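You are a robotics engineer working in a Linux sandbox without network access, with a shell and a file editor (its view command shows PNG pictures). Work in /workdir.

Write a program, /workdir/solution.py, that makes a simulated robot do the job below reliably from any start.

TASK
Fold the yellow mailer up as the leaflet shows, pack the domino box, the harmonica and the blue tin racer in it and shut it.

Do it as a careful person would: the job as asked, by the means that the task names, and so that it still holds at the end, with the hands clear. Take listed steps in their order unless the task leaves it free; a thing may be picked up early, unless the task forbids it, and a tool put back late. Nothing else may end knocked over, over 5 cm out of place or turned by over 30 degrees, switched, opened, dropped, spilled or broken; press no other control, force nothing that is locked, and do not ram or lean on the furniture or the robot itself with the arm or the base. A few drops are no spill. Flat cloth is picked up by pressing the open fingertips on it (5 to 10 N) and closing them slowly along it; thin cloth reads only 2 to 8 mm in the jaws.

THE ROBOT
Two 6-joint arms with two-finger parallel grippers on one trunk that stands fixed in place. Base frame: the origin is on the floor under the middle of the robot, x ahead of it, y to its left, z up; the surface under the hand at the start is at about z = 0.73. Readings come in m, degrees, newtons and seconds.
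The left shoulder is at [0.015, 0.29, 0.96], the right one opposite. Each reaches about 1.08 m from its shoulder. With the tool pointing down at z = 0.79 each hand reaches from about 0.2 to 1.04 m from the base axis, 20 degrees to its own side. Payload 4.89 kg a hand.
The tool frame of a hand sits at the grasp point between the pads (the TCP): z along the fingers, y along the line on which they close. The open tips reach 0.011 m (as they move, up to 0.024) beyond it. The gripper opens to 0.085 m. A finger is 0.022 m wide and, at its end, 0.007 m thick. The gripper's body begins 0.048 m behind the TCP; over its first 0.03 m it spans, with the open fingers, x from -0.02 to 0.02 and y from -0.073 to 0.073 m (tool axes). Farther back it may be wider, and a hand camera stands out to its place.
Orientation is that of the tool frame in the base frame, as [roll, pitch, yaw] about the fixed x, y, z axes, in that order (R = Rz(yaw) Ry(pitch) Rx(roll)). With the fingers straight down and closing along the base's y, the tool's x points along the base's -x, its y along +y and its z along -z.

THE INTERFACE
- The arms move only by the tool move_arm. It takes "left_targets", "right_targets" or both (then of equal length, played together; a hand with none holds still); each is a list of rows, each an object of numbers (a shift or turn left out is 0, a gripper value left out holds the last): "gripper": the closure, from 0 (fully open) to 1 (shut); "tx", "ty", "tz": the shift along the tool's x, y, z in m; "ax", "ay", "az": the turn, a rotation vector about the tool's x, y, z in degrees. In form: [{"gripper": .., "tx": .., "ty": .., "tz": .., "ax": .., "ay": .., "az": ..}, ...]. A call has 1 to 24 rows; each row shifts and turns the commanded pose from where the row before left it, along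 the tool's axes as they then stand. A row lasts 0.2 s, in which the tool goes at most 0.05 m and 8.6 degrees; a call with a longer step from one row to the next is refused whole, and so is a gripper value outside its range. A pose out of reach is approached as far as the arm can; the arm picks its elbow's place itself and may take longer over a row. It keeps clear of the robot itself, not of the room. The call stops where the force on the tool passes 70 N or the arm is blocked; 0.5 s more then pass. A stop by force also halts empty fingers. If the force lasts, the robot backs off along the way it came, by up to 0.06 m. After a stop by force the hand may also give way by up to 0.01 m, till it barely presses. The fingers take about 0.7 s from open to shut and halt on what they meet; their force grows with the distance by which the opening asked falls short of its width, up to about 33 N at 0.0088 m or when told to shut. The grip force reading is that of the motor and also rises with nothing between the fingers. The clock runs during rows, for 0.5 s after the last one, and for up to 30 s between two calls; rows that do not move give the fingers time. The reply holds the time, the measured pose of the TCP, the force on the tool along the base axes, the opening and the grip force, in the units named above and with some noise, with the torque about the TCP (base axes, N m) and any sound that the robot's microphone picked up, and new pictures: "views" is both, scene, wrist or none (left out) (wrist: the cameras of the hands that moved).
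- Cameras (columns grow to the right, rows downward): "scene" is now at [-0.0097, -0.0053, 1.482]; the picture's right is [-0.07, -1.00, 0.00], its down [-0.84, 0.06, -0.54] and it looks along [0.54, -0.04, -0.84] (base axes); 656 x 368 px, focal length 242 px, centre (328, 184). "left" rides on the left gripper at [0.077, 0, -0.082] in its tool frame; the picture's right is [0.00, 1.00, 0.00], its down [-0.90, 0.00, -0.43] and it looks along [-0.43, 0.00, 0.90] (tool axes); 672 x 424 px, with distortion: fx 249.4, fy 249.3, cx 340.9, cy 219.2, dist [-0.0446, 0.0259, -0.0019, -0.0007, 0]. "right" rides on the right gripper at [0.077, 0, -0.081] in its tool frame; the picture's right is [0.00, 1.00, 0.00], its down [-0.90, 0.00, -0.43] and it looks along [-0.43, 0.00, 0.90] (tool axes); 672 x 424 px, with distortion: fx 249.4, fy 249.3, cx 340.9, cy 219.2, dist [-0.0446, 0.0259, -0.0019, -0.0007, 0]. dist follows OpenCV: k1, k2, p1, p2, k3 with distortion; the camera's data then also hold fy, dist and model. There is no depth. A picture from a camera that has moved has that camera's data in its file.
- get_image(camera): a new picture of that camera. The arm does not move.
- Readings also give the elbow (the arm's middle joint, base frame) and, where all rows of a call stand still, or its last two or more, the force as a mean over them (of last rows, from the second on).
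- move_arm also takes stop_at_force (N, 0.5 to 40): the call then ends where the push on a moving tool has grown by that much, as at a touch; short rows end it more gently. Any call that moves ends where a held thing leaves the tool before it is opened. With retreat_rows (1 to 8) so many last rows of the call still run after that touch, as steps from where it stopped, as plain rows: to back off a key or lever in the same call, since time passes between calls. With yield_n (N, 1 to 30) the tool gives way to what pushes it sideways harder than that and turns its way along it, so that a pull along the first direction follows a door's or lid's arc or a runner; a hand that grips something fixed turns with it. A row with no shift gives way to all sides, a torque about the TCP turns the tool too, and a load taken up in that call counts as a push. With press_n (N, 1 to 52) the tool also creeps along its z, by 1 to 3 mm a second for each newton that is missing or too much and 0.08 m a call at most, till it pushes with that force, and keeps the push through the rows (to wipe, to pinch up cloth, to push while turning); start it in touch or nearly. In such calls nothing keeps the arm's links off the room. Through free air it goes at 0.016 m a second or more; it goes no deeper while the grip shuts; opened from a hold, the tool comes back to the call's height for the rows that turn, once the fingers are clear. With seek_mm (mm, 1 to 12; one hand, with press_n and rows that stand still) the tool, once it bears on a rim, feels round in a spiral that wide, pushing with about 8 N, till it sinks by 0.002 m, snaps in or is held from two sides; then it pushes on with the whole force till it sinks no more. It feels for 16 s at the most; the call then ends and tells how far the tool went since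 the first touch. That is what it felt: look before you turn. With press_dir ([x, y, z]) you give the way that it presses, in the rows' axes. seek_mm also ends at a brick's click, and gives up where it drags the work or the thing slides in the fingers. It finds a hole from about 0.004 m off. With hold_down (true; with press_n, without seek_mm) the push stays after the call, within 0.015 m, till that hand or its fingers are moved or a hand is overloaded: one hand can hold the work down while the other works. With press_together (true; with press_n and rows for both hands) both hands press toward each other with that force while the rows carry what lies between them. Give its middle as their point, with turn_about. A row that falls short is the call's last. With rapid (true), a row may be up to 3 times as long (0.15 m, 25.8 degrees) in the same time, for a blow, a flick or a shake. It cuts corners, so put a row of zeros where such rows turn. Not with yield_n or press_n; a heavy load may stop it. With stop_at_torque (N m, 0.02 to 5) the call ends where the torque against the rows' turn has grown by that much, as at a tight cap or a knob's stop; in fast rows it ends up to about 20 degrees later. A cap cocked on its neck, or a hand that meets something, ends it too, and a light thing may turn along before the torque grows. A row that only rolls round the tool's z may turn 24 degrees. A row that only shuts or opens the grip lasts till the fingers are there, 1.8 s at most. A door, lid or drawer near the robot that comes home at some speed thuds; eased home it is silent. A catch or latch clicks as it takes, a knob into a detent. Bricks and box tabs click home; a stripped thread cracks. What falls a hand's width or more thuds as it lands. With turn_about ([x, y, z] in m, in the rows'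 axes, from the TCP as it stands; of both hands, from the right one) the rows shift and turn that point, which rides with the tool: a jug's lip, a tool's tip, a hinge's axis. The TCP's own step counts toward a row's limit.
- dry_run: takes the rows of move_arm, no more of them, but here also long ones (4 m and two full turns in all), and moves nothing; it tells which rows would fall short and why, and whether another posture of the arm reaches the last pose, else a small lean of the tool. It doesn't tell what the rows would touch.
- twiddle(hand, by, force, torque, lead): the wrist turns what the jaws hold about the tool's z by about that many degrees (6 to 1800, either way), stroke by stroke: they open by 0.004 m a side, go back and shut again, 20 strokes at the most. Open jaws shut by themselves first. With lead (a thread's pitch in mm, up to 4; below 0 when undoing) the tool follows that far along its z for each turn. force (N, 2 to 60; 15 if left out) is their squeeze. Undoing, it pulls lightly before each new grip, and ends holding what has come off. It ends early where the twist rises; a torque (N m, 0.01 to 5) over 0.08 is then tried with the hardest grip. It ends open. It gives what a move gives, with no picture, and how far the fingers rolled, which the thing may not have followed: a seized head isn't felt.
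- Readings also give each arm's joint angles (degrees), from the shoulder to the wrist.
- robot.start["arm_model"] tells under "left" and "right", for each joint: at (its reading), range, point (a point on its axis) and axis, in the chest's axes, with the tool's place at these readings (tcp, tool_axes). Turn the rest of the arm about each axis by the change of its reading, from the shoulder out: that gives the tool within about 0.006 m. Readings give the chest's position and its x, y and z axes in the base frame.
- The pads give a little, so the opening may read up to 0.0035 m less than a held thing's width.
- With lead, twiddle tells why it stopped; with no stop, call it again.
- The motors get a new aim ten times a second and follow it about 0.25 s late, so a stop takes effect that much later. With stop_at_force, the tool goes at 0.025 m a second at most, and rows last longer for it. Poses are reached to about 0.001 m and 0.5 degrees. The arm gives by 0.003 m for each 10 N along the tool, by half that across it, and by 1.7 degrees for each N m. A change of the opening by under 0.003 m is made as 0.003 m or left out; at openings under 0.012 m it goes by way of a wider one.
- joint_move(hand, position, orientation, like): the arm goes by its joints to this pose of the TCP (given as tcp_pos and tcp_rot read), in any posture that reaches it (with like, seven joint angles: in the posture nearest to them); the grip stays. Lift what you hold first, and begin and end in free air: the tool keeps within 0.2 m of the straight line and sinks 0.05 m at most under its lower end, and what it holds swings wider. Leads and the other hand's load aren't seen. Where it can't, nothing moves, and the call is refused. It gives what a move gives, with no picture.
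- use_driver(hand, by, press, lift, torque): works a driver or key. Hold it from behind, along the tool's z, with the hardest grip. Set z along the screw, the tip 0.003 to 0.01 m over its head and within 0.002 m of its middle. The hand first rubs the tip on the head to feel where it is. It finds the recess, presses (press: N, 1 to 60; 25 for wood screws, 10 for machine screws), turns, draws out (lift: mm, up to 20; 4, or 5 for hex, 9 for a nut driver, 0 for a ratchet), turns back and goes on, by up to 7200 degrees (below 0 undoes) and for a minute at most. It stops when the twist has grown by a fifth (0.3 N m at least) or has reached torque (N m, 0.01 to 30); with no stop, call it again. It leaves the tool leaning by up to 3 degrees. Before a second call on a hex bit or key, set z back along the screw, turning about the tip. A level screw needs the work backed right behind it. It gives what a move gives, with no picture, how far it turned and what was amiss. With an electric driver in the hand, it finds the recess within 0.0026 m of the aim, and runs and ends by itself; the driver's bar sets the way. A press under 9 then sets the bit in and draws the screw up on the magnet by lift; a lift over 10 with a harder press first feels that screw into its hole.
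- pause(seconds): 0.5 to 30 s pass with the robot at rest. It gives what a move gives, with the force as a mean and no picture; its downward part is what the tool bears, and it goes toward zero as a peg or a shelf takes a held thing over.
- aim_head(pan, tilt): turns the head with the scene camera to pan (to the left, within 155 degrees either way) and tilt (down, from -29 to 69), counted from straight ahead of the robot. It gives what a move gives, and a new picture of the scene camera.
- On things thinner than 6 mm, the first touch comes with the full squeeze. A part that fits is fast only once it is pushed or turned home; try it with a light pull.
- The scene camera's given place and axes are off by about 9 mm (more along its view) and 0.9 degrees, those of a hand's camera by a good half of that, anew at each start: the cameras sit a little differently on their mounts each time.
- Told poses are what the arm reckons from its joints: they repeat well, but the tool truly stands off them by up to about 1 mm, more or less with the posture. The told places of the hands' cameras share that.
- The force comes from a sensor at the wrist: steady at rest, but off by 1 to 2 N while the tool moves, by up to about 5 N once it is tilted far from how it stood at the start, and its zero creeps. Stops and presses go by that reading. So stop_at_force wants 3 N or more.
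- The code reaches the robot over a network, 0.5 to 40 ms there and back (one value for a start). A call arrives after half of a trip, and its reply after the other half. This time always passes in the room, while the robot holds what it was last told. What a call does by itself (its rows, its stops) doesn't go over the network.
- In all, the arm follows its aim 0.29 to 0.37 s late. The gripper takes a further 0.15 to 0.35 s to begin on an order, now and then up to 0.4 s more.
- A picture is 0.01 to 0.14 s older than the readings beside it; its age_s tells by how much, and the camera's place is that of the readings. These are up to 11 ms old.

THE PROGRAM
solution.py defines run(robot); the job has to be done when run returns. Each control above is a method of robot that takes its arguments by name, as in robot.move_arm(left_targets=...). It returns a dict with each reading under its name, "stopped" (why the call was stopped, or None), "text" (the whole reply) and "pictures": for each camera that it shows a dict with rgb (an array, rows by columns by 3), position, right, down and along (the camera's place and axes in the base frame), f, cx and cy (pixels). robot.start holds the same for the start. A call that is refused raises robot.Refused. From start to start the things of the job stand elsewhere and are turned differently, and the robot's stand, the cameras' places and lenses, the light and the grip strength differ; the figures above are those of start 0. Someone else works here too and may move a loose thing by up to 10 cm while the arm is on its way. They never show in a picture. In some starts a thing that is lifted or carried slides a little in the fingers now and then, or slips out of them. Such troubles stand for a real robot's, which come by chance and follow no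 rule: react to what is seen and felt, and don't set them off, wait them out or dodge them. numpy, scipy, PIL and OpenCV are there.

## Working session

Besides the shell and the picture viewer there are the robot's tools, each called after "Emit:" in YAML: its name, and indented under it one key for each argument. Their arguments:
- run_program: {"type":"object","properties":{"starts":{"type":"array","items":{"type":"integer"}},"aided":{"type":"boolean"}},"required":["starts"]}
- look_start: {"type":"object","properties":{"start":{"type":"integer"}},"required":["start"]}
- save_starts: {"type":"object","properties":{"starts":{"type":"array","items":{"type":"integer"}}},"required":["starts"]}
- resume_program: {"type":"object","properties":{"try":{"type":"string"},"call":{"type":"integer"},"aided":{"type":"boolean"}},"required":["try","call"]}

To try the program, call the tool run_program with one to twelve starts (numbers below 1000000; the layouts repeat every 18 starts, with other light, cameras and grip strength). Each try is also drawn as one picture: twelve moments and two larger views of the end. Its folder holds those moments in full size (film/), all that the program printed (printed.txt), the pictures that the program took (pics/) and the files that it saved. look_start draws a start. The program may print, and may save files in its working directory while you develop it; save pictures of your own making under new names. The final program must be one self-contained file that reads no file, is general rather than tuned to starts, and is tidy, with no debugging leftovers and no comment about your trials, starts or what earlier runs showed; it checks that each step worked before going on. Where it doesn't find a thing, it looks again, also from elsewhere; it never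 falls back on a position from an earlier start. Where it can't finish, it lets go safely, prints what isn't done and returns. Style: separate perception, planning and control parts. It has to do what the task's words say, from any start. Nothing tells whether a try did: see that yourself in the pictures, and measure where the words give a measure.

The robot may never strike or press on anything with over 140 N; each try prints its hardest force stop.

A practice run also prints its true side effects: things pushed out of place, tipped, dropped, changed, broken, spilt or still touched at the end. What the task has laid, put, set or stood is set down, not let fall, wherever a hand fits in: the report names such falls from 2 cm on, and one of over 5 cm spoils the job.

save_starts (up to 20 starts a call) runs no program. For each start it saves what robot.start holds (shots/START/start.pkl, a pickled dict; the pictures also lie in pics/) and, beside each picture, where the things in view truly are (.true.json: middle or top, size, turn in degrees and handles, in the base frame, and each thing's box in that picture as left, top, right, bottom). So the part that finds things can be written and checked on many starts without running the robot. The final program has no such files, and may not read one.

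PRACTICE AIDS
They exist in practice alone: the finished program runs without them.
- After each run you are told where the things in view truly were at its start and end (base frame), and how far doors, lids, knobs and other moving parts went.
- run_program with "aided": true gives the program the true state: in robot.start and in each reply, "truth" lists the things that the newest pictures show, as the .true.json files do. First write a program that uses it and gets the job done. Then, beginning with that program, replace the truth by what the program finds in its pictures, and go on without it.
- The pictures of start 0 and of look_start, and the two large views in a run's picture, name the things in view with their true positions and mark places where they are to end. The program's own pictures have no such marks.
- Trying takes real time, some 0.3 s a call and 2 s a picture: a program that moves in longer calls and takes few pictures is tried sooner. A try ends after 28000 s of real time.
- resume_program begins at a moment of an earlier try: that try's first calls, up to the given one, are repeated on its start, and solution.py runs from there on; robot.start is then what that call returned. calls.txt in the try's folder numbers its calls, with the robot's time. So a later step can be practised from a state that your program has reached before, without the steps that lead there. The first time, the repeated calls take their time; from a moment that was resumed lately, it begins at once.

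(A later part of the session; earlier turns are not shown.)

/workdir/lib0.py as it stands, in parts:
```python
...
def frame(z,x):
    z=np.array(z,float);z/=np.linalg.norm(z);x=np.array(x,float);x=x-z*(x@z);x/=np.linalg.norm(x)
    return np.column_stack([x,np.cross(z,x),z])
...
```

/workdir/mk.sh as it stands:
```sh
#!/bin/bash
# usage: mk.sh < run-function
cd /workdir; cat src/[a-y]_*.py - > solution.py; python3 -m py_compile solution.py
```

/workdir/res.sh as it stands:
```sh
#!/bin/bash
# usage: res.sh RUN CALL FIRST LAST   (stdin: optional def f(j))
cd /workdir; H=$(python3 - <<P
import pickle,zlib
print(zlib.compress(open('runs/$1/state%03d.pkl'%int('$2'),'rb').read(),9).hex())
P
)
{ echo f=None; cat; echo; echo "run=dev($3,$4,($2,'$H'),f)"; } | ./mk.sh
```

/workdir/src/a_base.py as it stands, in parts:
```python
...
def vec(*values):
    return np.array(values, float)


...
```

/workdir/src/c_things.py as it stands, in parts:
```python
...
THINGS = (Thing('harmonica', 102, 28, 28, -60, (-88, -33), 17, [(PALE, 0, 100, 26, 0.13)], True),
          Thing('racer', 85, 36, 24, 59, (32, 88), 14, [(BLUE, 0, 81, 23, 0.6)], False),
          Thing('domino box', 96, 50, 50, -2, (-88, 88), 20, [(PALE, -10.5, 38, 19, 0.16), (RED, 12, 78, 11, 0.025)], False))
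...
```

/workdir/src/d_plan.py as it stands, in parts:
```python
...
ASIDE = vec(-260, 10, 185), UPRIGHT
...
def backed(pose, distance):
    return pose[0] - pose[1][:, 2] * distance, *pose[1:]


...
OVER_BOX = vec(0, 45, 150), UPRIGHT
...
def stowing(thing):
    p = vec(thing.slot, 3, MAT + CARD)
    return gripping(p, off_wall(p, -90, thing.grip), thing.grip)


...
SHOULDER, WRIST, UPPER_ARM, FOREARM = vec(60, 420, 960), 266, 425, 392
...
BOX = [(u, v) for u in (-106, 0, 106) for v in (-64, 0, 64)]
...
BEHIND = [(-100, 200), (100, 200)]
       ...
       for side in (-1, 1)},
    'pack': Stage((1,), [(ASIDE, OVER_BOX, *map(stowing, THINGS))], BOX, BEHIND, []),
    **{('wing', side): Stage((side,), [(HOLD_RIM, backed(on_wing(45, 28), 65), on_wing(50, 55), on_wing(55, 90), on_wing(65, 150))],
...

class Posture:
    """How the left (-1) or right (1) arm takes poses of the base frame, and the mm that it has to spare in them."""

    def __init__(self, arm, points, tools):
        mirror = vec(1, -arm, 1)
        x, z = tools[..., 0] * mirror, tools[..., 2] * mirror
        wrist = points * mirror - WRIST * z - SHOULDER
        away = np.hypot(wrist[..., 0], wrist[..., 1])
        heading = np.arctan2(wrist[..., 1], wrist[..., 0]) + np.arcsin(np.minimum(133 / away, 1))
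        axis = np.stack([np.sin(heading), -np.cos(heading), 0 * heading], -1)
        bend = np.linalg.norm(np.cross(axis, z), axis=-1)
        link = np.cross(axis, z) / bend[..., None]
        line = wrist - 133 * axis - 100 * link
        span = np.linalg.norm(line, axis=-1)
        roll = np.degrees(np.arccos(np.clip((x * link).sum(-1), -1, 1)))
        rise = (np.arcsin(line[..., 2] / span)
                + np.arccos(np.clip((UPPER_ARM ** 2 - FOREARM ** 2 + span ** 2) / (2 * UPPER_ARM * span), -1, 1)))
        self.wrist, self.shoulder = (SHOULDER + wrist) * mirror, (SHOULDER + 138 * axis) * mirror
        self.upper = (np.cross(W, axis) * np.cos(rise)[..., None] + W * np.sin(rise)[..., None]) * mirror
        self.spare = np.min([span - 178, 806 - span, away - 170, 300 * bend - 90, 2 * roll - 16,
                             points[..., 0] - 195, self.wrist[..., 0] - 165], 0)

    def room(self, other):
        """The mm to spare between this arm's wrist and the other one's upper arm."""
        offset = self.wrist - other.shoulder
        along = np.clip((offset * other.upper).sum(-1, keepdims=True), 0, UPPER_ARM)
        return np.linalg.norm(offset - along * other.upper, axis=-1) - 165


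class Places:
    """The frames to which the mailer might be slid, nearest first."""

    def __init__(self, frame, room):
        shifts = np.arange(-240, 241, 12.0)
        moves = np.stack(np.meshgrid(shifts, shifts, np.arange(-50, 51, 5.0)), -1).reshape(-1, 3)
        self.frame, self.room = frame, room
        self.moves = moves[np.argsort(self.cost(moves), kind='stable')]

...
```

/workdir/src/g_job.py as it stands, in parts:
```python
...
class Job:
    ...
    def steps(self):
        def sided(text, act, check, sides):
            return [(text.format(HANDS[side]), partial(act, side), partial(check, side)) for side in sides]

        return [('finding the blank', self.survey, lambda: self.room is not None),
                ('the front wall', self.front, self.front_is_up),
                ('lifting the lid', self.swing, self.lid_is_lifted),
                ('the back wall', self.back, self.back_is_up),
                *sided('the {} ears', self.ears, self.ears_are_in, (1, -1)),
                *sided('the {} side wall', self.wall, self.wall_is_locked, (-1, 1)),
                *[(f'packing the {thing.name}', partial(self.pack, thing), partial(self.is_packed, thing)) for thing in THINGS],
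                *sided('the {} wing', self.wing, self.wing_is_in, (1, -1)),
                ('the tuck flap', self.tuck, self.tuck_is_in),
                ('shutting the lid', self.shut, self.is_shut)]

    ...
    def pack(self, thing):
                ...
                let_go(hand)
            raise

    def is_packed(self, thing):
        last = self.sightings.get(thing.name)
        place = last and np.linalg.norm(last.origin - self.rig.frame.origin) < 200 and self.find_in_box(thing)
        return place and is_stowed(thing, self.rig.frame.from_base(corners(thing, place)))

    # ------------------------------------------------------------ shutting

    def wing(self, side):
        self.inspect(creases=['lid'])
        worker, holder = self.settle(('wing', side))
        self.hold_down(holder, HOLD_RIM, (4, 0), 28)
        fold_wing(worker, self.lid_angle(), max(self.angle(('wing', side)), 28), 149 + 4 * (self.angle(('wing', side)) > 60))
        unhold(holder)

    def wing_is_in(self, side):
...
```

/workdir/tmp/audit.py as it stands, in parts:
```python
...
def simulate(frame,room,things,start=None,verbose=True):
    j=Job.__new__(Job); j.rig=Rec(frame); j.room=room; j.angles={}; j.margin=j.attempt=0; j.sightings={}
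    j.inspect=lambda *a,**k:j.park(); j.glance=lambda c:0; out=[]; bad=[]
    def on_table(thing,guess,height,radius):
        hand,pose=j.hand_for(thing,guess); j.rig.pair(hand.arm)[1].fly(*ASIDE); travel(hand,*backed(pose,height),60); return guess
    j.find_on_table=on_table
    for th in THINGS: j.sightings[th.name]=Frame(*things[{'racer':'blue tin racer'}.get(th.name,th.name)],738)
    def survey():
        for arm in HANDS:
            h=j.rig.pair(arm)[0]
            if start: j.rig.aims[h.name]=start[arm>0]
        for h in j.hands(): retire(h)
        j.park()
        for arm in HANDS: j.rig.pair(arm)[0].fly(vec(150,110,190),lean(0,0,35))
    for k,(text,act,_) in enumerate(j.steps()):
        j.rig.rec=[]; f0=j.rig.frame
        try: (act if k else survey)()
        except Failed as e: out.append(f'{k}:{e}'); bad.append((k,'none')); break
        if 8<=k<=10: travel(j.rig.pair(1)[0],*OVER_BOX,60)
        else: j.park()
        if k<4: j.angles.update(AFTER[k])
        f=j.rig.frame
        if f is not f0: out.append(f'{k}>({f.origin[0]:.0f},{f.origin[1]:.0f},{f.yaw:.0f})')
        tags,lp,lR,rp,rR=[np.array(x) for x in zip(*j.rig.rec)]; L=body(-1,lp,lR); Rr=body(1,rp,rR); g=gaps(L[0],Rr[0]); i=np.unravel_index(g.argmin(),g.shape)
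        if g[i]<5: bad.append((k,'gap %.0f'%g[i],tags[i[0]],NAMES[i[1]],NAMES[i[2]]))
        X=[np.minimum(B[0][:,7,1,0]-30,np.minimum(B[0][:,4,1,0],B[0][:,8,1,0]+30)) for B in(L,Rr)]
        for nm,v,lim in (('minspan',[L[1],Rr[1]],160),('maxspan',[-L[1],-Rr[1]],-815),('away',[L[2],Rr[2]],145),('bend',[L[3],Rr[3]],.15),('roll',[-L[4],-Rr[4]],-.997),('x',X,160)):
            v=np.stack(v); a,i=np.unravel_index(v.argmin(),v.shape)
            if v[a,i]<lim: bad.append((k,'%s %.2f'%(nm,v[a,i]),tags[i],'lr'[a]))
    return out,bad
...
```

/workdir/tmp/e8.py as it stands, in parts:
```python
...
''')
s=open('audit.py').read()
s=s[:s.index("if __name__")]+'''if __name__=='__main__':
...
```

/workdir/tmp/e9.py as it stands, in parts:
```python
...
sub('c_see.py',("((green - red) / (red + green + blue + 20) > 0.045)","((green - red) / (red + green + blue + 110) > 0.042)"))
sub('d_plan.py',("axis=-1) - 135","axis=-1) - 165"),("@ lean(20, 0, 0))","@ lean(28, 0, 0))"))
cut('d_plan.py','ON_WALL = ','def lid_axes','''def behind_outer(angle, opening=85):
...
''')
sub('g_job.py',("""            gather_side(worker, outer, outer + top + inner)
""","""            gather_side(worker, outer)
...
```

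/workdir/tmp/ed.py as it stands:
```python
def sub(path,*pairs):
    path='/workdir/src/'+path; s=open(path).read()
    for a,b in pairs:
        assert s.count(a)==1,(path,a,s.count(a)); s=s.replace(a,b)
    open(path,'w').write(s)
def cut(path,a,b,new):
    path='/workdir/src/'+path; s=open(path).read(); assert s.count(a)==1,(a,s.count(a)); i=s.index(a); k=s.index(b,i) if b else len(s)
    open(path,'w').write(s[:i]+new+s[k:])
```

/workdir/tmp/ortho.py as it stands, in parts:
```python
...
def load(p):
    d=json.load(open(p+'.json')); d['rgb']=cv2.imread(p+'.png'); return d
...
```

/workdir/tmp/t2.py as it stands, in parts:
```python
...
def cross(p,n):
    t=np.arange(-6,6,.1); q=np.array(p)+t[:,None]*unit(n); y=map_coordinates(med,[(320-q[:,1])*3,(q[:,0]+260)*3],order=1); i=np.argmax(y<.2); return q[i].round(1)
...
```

```bash
cd /workdir/tmp; cat > e10.py <<'E'
from ed import *
cut('d_plan.py','class Posture','class Places','''def off_line(offset, direction, length):
    """How far a point, given by its offset from a link's start, is from that link."""
    along = np.clip((offset * direction).sum(-1, keepdims=True), 0, length)
    return np.linalg.norm(offset - along * direction, axis=-1)


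class Posture:
    """How the left (-1) or right (1) arm takes poses of the base frame.

    Its spare is about how many mm the hand is from stretching the arm, folding it up, or meeting a stop or the trunk.
    """

    def __init__(self, arm, points, tools):
        mirror = vec(1, -arm, 1)
        x, z = tools[..., 0] * mirror, tools[..., 2] * mirror
        wrist = points * mirror - WRIST * z - SHOULDER
        away = np.hypot(wrist[..., 0], wrist[..., 1])
        heading = np.arctan2(wrist[..., 1], wrist[..., 0]) + np.arcsin(np.minimum(133 / away, 1))
        axis = np.stack([np.sin(heading), -np.cos(heading), 0 * heading], -1)
        bend = np.linalg.norm(np.cross(axis, z), axis=-1)
        link = np.cross(axis, z) / bend[..., None]
        line = wrist - 133 * axis - 100 * link
        span = np.linalg.norm(line, axis=-1)
        rise = (np.arcsin(line[..., 2] / span)
                + np.arccos(np.clip((UPPER_ARM ** 2 - FOREARM ** 2 + span ** 2) / (2 * UPPER_ARM * span), -1, 1)))
        upper = np.cross(W, axis) * np.cos(rise)[..., None] + W * np.sin(rise)[..., None]
        fold = off_line(126 * axis + 100 * link - 20 * z, (UPPER_ARM * upper - line) / FOREARM, FOREARM)
        roll = np.degrees(np.arccos(np.clip((x * link).sum(-1), -1, 1)))
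        self.wrist, self.shoulder, self.upper = (SHOULDER + wrist) * mirror, (SHOULDER + 138 * axis) * mirror, upper * mirror
        self.spare = np.min([span - 178, 806 - span, away - 170, 300 * (bend - 0.3), 2 * (roll - 8), 5 * (fold - 135),
                             points[..., 0] - 202, self.wrist[..., 0] - 165], 0)

    def room(self, other):
        """The mm to spare between this arm's wrist and the other one's upper arm."""
        return off_line(self.wrist - other.shoulder, other.upper, UPPER_ARM) - 165


''')
s=open('audit.py').read()
s=s.replace("        for nm,v,lim in (","""        def fold(B):
            a,b=B[:,2,0],B[:,2,1]; return off_line(B[:,4,1]+(B[:,5,0]-B[:,4,1])*20/15-a,(b-a)/392,392)
        for nm,v,lim in (('fold',[fold(L[0]),fold(Rr[0])],133),""")
open('audit.py','w').write(s)
E
python3 e10.py; (N=4 python3 audit.py 0 1 2 3 4 5 6 7 8 > a1.txt &  N=4 python3 audit.py 9 10 11 12 13 14 15 16 17 > a2.txt; wait); cat a1.txt a2.txt; cd ..; ./res.sh 051_start52 173 6 7 </dev/null
```

```text
0 (381,152,-102) 1>(376,128,-97) 2>(388,223,-92) 13>(399,199,-97)
1 (377,96,-67) 4>(399,106,-57) 5>(419,119,-92)
2 (405,199,-100) 1>(399,164,-90) 4>(375,200,-95) 13>(386,187,-95)
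3 (434,201,-104) 1>(451,172,-99)
4 (518,147,-84) 2>(494,145,-94)
5 (407,249,-53) 2>(450,251,-38) 4>(460,304,-73) 11>(455,240,-73)
6 (450,102,-93)
7 (412,45,-75) 5>(435,51,-90)
8 (424,93,-80) 5>(436,95,-90)
9 (360,115,-83) 2>(416,146,-93)
10 (396,203,-102) 1>(443,193,-87)
11 (429,98,-99) 4>(443,108,-94)
12 (502,194,-91)
13 (405,188,-69) 2>(416,192,-89)
14 (439,214,-91) 1>(451,190,-91)
15 (346,203,-74) 2>(378,224,-89) 4>(389,260,-89) 11>(426,237,-79)
16 (688,219,-130) 2>(691,185,-130) 4>(707,204,-130) 5>(694,151,-100) 11>(629,126,-65)
16 (696,215,-134) 2>(688,189,-129) 4>(703,208,-129) 5>(694,216,-109) 8>(674,197,-119) 11>(611,108,-69)
      ! 9 maxspan -817.12 let_go:2 r
17 (414,98,-88) 2>(401,109,-73) 5>(406,136,-93)
```

Emit:
resume_program:
  try: "051_start52"
  call: 173
  aided: true

```text
start 52: the program ran to its end; ended at 569 s after 104 calls; force stops 0; side effects: none; picture: runs/053_start52/film.png
truly, at the start (base frame, m): yellow mailer middle [0.69, 0.215, 0.731], turned -130.0 degrees; domino box middle [0.478, -0.085, 0.748], turned -144.0 degrees; yellow mailer inside top [0.694, 0.212, 0.733], turned -130.0 degrees; harmonica middle [0.572, -0.226, 0.748], turned -143.0 degrees; blue tin racer middle [0.528, -0.16, 0.748], turned -153.0 degrees; posting board middle [0.516, -0.143, 0.734], turned -147.0 degrees; yellow mailer front wall middle [0.618, 0.275, 0.731], turned to 0.0 degrees (shut 90.0, open 0.0); yellow mailer left front ear middle [0.701, 0.372, 0.731], turned to -0.0 degrees (shut 90.0, open 0.0); yellow mailer right front ear middle [0.538, 0.176, 0.731], turned to -0.0 degrees (shut 90.0, open 0.0); yellow mailer left outer wall middle [0.777, 0.32, 0.731], turned to 0.0 degrees (shut 90.0, open 0.0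); yellow mailer right outer wall middle [0.604, 0.11, 0.731], turned to 0.0 degrees (shut 90.0, open 0.0); yellow mailer left wall top middle [0.8, 0.347, 0.731], turned to 0.0 degrees (shut 90.0, open 0.0); yellow mailer right inner wall middle [0.558, 0.056, 0.731], turned to 0.0 degrees (shut 90.0, open 0.0); yellow mailer right wall top middle [0.581, 0.083, 0.731], turned to 0.0 degrees (shut 90.0, open 0.0); yellow mailer left inner wall middle [0.823, 0.374, 0.731], turned to 0.0 degrees (shut 90.0, open 0.0); yellow mailer back wall middle [0.763, 0.155, 0.731], turned to -0.0 degrees (shut 90.0, open 0.0)
truly, at the end (base frame, m): yellow mailer middle [0.696, 0.2, 0.731], turned -110.0 degrees; domino box middle [0.478, -0.085, 0.748], turned -144.0 degrees; yellow mailer inside top [0.7, 0.199, 0.733], turned -110.0 degrees; harmonica middle [0.572, -0.226, 0.748], turned -143.0 degrees; blue tin racer middle [0.528, -0.16, 0.748], turned -153.0 degrees; yellow mailer right lid wing middle [0.754, 0.055, 0.841], turned to 0.0 degrees (shut 90.0, open 0.0); yellow mailer left lid wing middle [0.833, 0.274, 0.84], turned to -1.2 degrees (shut 90.0, open 0.0); yellow mailer right wall top middle [0.662, 0.106, 0.796], turned to 91.4 degrees (shut 90.0, open 0.0); yellow mailer left wall top middle [0.73, 0.294, 0.797], turned to 89.4 degrees (shut 90.0, open 0.0); yellow mailer right back ear middle [0.694, 0.094, 0.763], turned to 89.5 degrees (shut 90.0, open 0.0); yellow mailer left back ear middle [0.762, 0.283, 0.763], turned to 89.5 degrees (shut 90.0, open 0.0); yellow mailer right outer wall middle [0.661, 0.102, 0.764], turned to 89.6 degrees (shut 90.0, open 0.0); yellow mailer left outer wall middle [0.731, 0.297, 0.764], turned to 89.6 degrees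 (shut 90.0, open 0.0); yellow mailer left inner wall middle [0.728, 0.291, 0.765], turned to 90.0 degrees (shut 90.0, open 0.0); yellow mailer right inner wall middle [0.663, 0.109, 0.764], turned to 88.0 degrees (shut 90.0, open 0.0); yellow mailer left front ear middle [0.697, 0.306, 0.763], turned to 89.5 degrees (shut 90.0, open 0.0)
truly, parts that move: yellow mailer front wall turns from 90 (shut) to 0 (open) degrees: 0 at the start, 0 to 159.2 on the way, 89.4 at the end; yellow mailer left front ear turns from 90 (shut) to 0 (open) degrees: -0 at the start, -70.8 to 154.4 on the way, 89.5 at the end; yellow mailer right front ear turns from 90 (shut) to 0 (open) degrees: -0 at the start, -70.8 to 157 on the way, 89.5 at the end; yellow mailer left outer wall turns from 90 (shut) to 0 (open) degrees: 0 at the start, -3 to 91.1 on the way, 89.6 at the end; yellow mailer right outer wall turns from 90 (shut) to 0 (open) degrees: 0 at the start, 0 to 90.5 on the way, 89.6 at the end; yellow mailer left wall top turns from 90 (shut) to 0 (open) degrees: 0 at the start, -3.2 to 90.8 on the way, 89.4 at the end; yellow mailer right inner wall turns from 90 (shut) to 0 (open) degrees: 0 at the start, 0 to 139.7 on the way, 88 at the end; yellow mailer right wall top turns from 90 (shut) to 0 (open) degrees: 0 at the start, -3 to 92.5 on the way, 91.4 at the end
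The mailer is folded, packed and shut.
```

```bash
cd /workdir; grep -E "turn_side|roll_side|^==|click" runs/053_start52/log.txt | cut -c1-160; python3 - <<'E'
import pickle
s=pickle.load(open('runs/051_start52/state173.pkl','rb')); s['frame']=(699,202,-111); s['angles'].update({('outer',-1):49,('top',-1):13,('inner',-1):72})
pickle.dump(s,open('runs/051_start52/state210.pkl','wb'))
E
./res.sh 051_start52 210 6 6 </dev/null
```

```text
== step 6 the left side wall #173
#195 roll_side  420 l [243.5   0.1  74.2] e [ 0.5  0.1 -0.1] 0.1 F [-0. -1.  0.] w62.4/0 tab 179.7,110.6  out-=41
#196 roll_side  423 l [151.2  -0.3 113. ] e [-0.6 -0.3 -0.3] 0.1 F [-0.  1. -0.] w62.0/0 tab 104.1,129.8  inn-=40 top-=3 out-=69
#197 roll_side  426 l [94.6  0.4 69.6] e [-0.4  0.4  0.3] 0.2 F [-0.  1.  2.] w58.5/0 tab 44.8,73.0  inn-=86 top-=11 out-=83
#198 turn_side_ 428 l [85.4  0.1 60.2] e [-0.1  0.1  0.6] 0.4 F [-0.  2.  2.] w39.8/0 tab 38.4,52.3  inn-=98 out-=90
#201 turn_side_ 435 l [94.4  0.1 36. ] e [-0.1  0.1  3.9] 0.2 F [0. 2. 5.] w21.8/3 tab 72.1,11.7  inn-=126 top-=29
   >> move_arm heard: click, click
== #226 wall_is_locked at 696,202,-109 moved 3.0 err [ 0.6 -0. ] 0.3 bare 0 cpu 0.3 front=90/88 back=88/88 out-=90/90 top-=91/90 inn-=90/90
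== step 7 the right side wall #226
#247 roll_side  519 r [243.3  -0.2  74.7] e [ 0.3 -0.2  0.4] 0.0 F [-1.  1. -1.] w62.4/0 tab 179.8,110.8  out+=41
#248 roll_side  522 r [151.9   0.  113. ] e [ 0.   0.  -0.3] 0.0 F [ 1. -0.  0.] w62.4/0 tab 103.9,130.3  out+=70 top+=3 inn+=39
#249 roll_side  525 r [94.1  0.8 69.6] e [-0.9  0.8  0.3] 0.1 F [0. 0. 2.] w58.5/0 tab 43.5,72.8  out+=84 top+=11 inn+=85
#250 turn_side_ 527 r [85.7  0.6 61. ] e [0.2 0.6 1.4] 0.1 F [ 4. -0.  4.] w39.4/1 tab 38.2,53.0  out+=90 inn+=96
#251 turn_side_ 530 r [94.5  1.5 36.9] e [0.  1.5 4.8] 0.3 F [ 4.  1. 11.] w22.2/6 tab 70.8,13.9  ear+-=90 top+=13 inn+=140
   >> move_arm heard: click, click
== #277 wall_is_locked at 696,200,-110 moved 1.8 err [ 0.4 -0.2] -0.3 bare 0 cpu 0.3 front=91/89 back=89/89 out+=90/90 top+=96/91 inn+=90/88
```

Emit:
resume_program:
  try: "051_start52"
  call: 210
  aided: true

```text
start 52: the program ran to its end; ended at 518 s after 40 calls; force stops 1, the hardest at 70 N; side effects: none; picture: runs/054_start52/film.png
truly, at the start (base frame, m): yellow mailer middle [0.69, 0.215, 0.731], turned -130.0 degrees; domino box middle [0.478, -0.085, 0.748], turned -144.0 degrees; yellow mailer inside top [0.694, 0.212, 0.733], turned -130.0 degrees; harmonica middle [0.572, -0.226, 0.748], turned -143.0 degrees; blue tin racer middle [0.528, -0.16, 0.748], turned -153.0 degrees; posting board middle [0.516, -0.143, 0.734], turned -147.0 degrees; yellow mailer front wall middle [0.618, 0.275, 0.731], turned to 0.0 degrees (shut 90.0, open 0.0); yellow mailer left front ear middle [0.701, 0.372, 0.731], turned to -0.0 degrees (shut 90.0, open 0.0); yellow mailer right front ear middle [0.538, 0.176, 0.731], turned to -0.0 degrees (shut 90.0, open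 0.0); yellow mailer left outer wall middle [0.777, 0.32, 0.731], turned to 0.0 degrees (shut 90.0, open 0.0); yellow mailer right outer wall middle [0.604, 0.11, 0.731], turned to 0.0 degrees (shut 90.0, open 0.0); yellow mailer left wall top middle [0.8, 0.347, 0.731], turned to 0.0 degrees (shut 90.0, open 0.0); yellow mailer right inner wall middle [0.558, 0.056, 0.731], turned to 0.0 degrees (shut 90.0, open 0.0); yellow mailer right wall top middle [0.581, 0.083, 0.731], turned to 0.0 degrees (shut 90.0, open 0.0); yellow mailer left inner wall middle [0.823, 0.374, 0.731], turned to 0.0 degrees (shut 90.0, open 0.0); yellow mailer back wall middle [0.763, 0.155, 0.731], turned to -0.0 degrees (shut 90.0, open 0.0)
truly, at the end (base frame, m): yellow mailer middle [0.702, 0.204, 0.731], turned -112.0 degrees; domino box middle [0.478, -0.085, 0.748], turned -144.0 degrees; yellow mailer inside top [0.706, 0.202, 0.733], turned -112.0 degrees; harmonica middle [0.572, -0.226, 0.748], turned -143.0 degrees; blue tin racer middle [0.528, -0.16, 0.748], turned -153.0 degrees; yellow mailer right lid wing middle [0.758, 0.056, 0.839], turned to 0.3 degrees (shut 90.0, open 0.0); yellow mailer left lid wing middle [0.845, 0.272, 0.839], turned to -1.2 degrees (shut 90.0, open 0.0); yellow mailer left wall top middle [0.74, 0.297, 0.797], turned to 88.8 degrees (shut 90.0, open 0.0); yellow mailer right back ear middle [0.697, 0.098, 0.764], turned to 90.3 degrees (shut 90.0, open 0.0); yellow mailer left back ear middle [0.772, 0.284, 0.764], turned to 89.5 degrees (shut 90.0, open 0.0); yellow mailer left outer wall middle [0.741, 0.3, 0.764], turned to 89.6 degrees (shut 90.0, open 0.0); yellow mailer left inner wall middle [0.738, 0.293, 0.765], turned to 90.6 degrees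 (shut 90.0, open 0.0); yellow mailer right front ear middle [0.633, 0.125, 0.764], turned to 92.5 degrees (shut 90.0, open 0.0); yellow mailer left front ear middle [0.707, 0.31, 0.764], turned to 89.5 degrees (shut 90.0, open 0.0); yellow mailer right wall top middle [0.638, 0.044, 0.732], turned to -0.0 degrees (shut 90.0, open 0.0); yellow mailer right inner wall middle [0.625, 0.012, 0.733], turned to -0.0 degrees (shut 90.0, open 0.0)
truly, parts that move: yellow mailer front wall turns from 90 (shut) to 0 (open) degrees: 0 at the start, 0 to 88.1 on the way, 88.1 at the end; yellow mailer left front ear turns from 90 (shut) to 0 (open) degrees: -0 at the start, -0 to 91.2 on the way, 89.5 at the end; yellow mailer right front ear turns from 90 (shut) to 0 (open) degrees: -0 at the start, -0 to 92.8 on the way, 92.5 at the end; yellow mailer left outer wall turns from 90 (shut) to 0 (open) degrees: 0 at the start, 0 to 90.4 on the way, 89.6 at the end; yellow mailer right outer wall turns from 90 (shut) to 0 (open) degrees: 0 at the start, 0 to 2.9 on the way, 0.7 at the end; yellow mailer left wall top turns from 90 (shut) to 0 (open) degrees: 0 at the start, -3 to 89.8 on the way, 88.8 at the end; yellow mailer right inner wall turns from 90 (shut) to 0 (open) degrees: 0 at the start, 0 to 0 on the way, -0 at the end; yellow mailer right wall top turns from 90 (shut) to 0 (open) degrees: 0 at the start, 0 to 0 on the way, -0 at the end
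The mailer is folded, packed and shut.
```

```bash
cd /workdir; grep -vE " hold | feel " runs/054_start52/log.txt | cut -c1-160 | head -40
```

```text
== step 6 the left side wall #210
=- #217 hold_down at 701,203,-111 moved 2.5 err [ 1.5 -0.2] 0.1 bare 0 cpu 0.1 
#218 gather_sid 462 l [121.3  -0.6  64.1] e [ 0.5 -0.6  0.9] 0.3 F [ 1.  0. -4.] w85.0/0 tab 104.7,104.3  out-=49
#219 gather_sid 466 l [83.9 -0.1 72.4] e [-0.1 -0.1 -0.1] 0.1 F [ 1. -0.  0.] w55.0/0 tab 41.0,83.7  ear-+=90 out-=86
#220 gather_sid 469 l [85.7  0.2 60.5] e [ 0.2  0.2 -0.2] 0.2 F [-1. -1.  4.] w45.2/1 tab 42.1,56.2  inn-=96 top-=12
#221 turn_side_ 472 l [86.1  0.4 62.4] e [0.6 0.4 2.8] 0.4 F [ 0. -1.  9.] w39.8/2 tab 39.9,55.4  out-=88
   >> move_arm stopped in row 7 (left hand): the held thing left the tool
   >> move_arm stopped in row 5 (left hand): the held thing left the tool
#226 turn_side_ 481 l [93.4 -0.2 33.3] e [-1.1 -0.2  1.2] 0.2 F [-2. -1.  7.] w21.8/3 tab 74.0,11.2  inn-=132 top-=25 out-=90
   >> move_arm stopped in row 5 (left hand): the held thing left the tool
#229 lock_side  486 l [ 97.6 -22.1  23. ] e [-0.4  2.9  6. ] 0.9 F [-2.  3.  6.] w17.5/3 tab 86.1,5.8  inn-=126 top-=44
#230 lock_side  486 l [ 98.4 -23.4  21.3] e [-1.6  1.6  4.3] 0.7 F [-4.  1.  4.] w16.8/1 tab 87.5,5.4  top-=46
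#231 lock_side  489 l [101.7 -23.4  21. ] e [1.7 1.6 4. ] 0.6 F [4. 2. 3.] w9.4/16 tab 96.5,3.3  inn-=121 top-=59
#232 bear       491 l [101.8 -23.8  11.9] e [ 0.2  4.7 14.9] 0.5 F [-1.  1. 28.] w9.7/17 tab 96.5,3.1  inn-=119 top-=61
#233 bear       493 l [101.9 -23.4   9.1] e [ 0.3  5.1 18.1] 1.1 F [-3. -0. 37.] w9.7/17 tab 96.6,1.1  inn-=102 top-=79
   >> move_arm heard: click, click
#234 bear       494 l [101.8 -23.    7.7] e [ 0.1  5.5 22.7] 1.6 F [-6. -8. 48.] w9.7/17 tab 96.6,0.2  front=88 back=88 inn-=94 top-=86
#235 bear       495 l [101.8 -22.3   7.2] e [ 0.2  6.2 25.1] 2.3 F [-6. -7. 60.] w9.7/17 tab 96.7,-0.0  
#236 lock_side  497 l [102.  -22.4   8.2] e [ 0.1 -0.1  1. ] 1.5 F [-0. -4.  3.] w9.7/17 tab 96.6,-0.0  
#237 lock_side  499 l [101.7 -21.5  10. ] e [-0.1  0.8  2.8] 0.5 F [-2. -0.  3.] w14.8/0 tab 95.3,0.1  
#238 bear       500 l [101.8 -21.8   8.5] e [ 0.1  6.7 11.5] 1.1 F [-2. 12. 18.] w14.8/0 tab 95.3,0.1  
#239 bear       502 l [101.9 -21.2   7.7] e [ 0.2  7.3 16.7] 1.7 F [-3.  7. 32.] w14.8/0 tab 96.6,-0.0  
#240 bear       503 l [101.9 -21.2   7.4] e [ 0.2  7.3 22.4] 1.8 F [-4.  2. 45.] w14.8/0 tab 96.6,-0.2  inn-=91 top-=89
#241 bear       504 l [102.  -21.1   7.3] e [ 0.3  7.4 24.2] 1.9 F [-4. -0. 50.] w14.8/0 tab 96.6,-0.3  
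#242 lock_side  506 l [101.9 -20.6  13.7] e [-0.1  0.6  2.4] 0.5 F [-1. -1.  2.] w14.8/0 tab 95.4,-0.1  
#243 lock_side  508 l [101.8 -20.1  13.5] e [-0.1  1.   2.1] 0.6 F [-1. -0.  2.] w49.5/0 tab 95.4,-0.1  
#244 lock_side  509 l [101.5 -21.3 113.6] e [-0.5 -0.2  2.2] 0.7 F [-1. -1.  3.] w49.5/0 tab 95.4,-0.1  
#245 unhold     511 r [-64.8  -8.9 112.9] e [ 0.1 -1.1 -1.5] 0.2 F [ 0.  0. -0.] w0.0/22   
#246 wait_at    515 r [184.3  39.2 184.3] e [-0.7 -0.8 -0.7] 0.2 F [-0. -0.  0.] w0.0/23   
#247 wait_at    518 l [185.   39.1 187.6] e [-0.  -0.9  2.6] 0.4 F [-1. -0.  4.] w0.0/23   
== #250 wall_is_locked at 703,204,-112 moved 3.7 err [ 0.8 -0.6] -0.1 bare 0 cpu 0.3 front=90/88 back=88/88 out-=90/90 top-=91/89 inn-=90/91
```

```bash
cd /workdir/tmp; cat > e11.py <<'E'
from ed import *
sub('d_plan.py',("[(ASIDE, OVER_BOX, *map(stowing, THINGS))], BOX, BEHIND, []),","[(ASIDE, OVER_BOX, *[backed(stowing(thing), lift) for thing in THINGS for lift in (0, 110)])],\n                  BOX, BEHIND, []),"))
sub('g_job.py',("""                *sided('the {} wing'""","""                ('checking the contents', self.repack, lambda: self.amiss() is None),
                *sided('the {} wing'"""),
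("""    # ------------------------------------------------------------ shutting
""","""    def amiss(self):
        return next((thing for thing in THINGS if not self.is_packed(thing)), None)

    def repack(self):
        thing = self.attempt and self.amiss()
        if thing:
            self.pack(thing)

    # ------------------------------------------------------------ shutting
"""))
s=open('audit.py').read()
s=s.replace("if 8<=k<=10:","if 8<=k<=11:")
open('audit.py','w').write(s)
E
python3 e11.py; python3 audit.py 16 9; cd ..; echo "run=dev()" | ./mk.sh
```

```text
16 (688,219,-130) 2>(691,185,-130) 4>(707,204,-130) 5>(690,202,-110) 8>(666,172,-110) 12>(631,108,-65)
9 (360,115,-83) 2>(416,146,-93)
```

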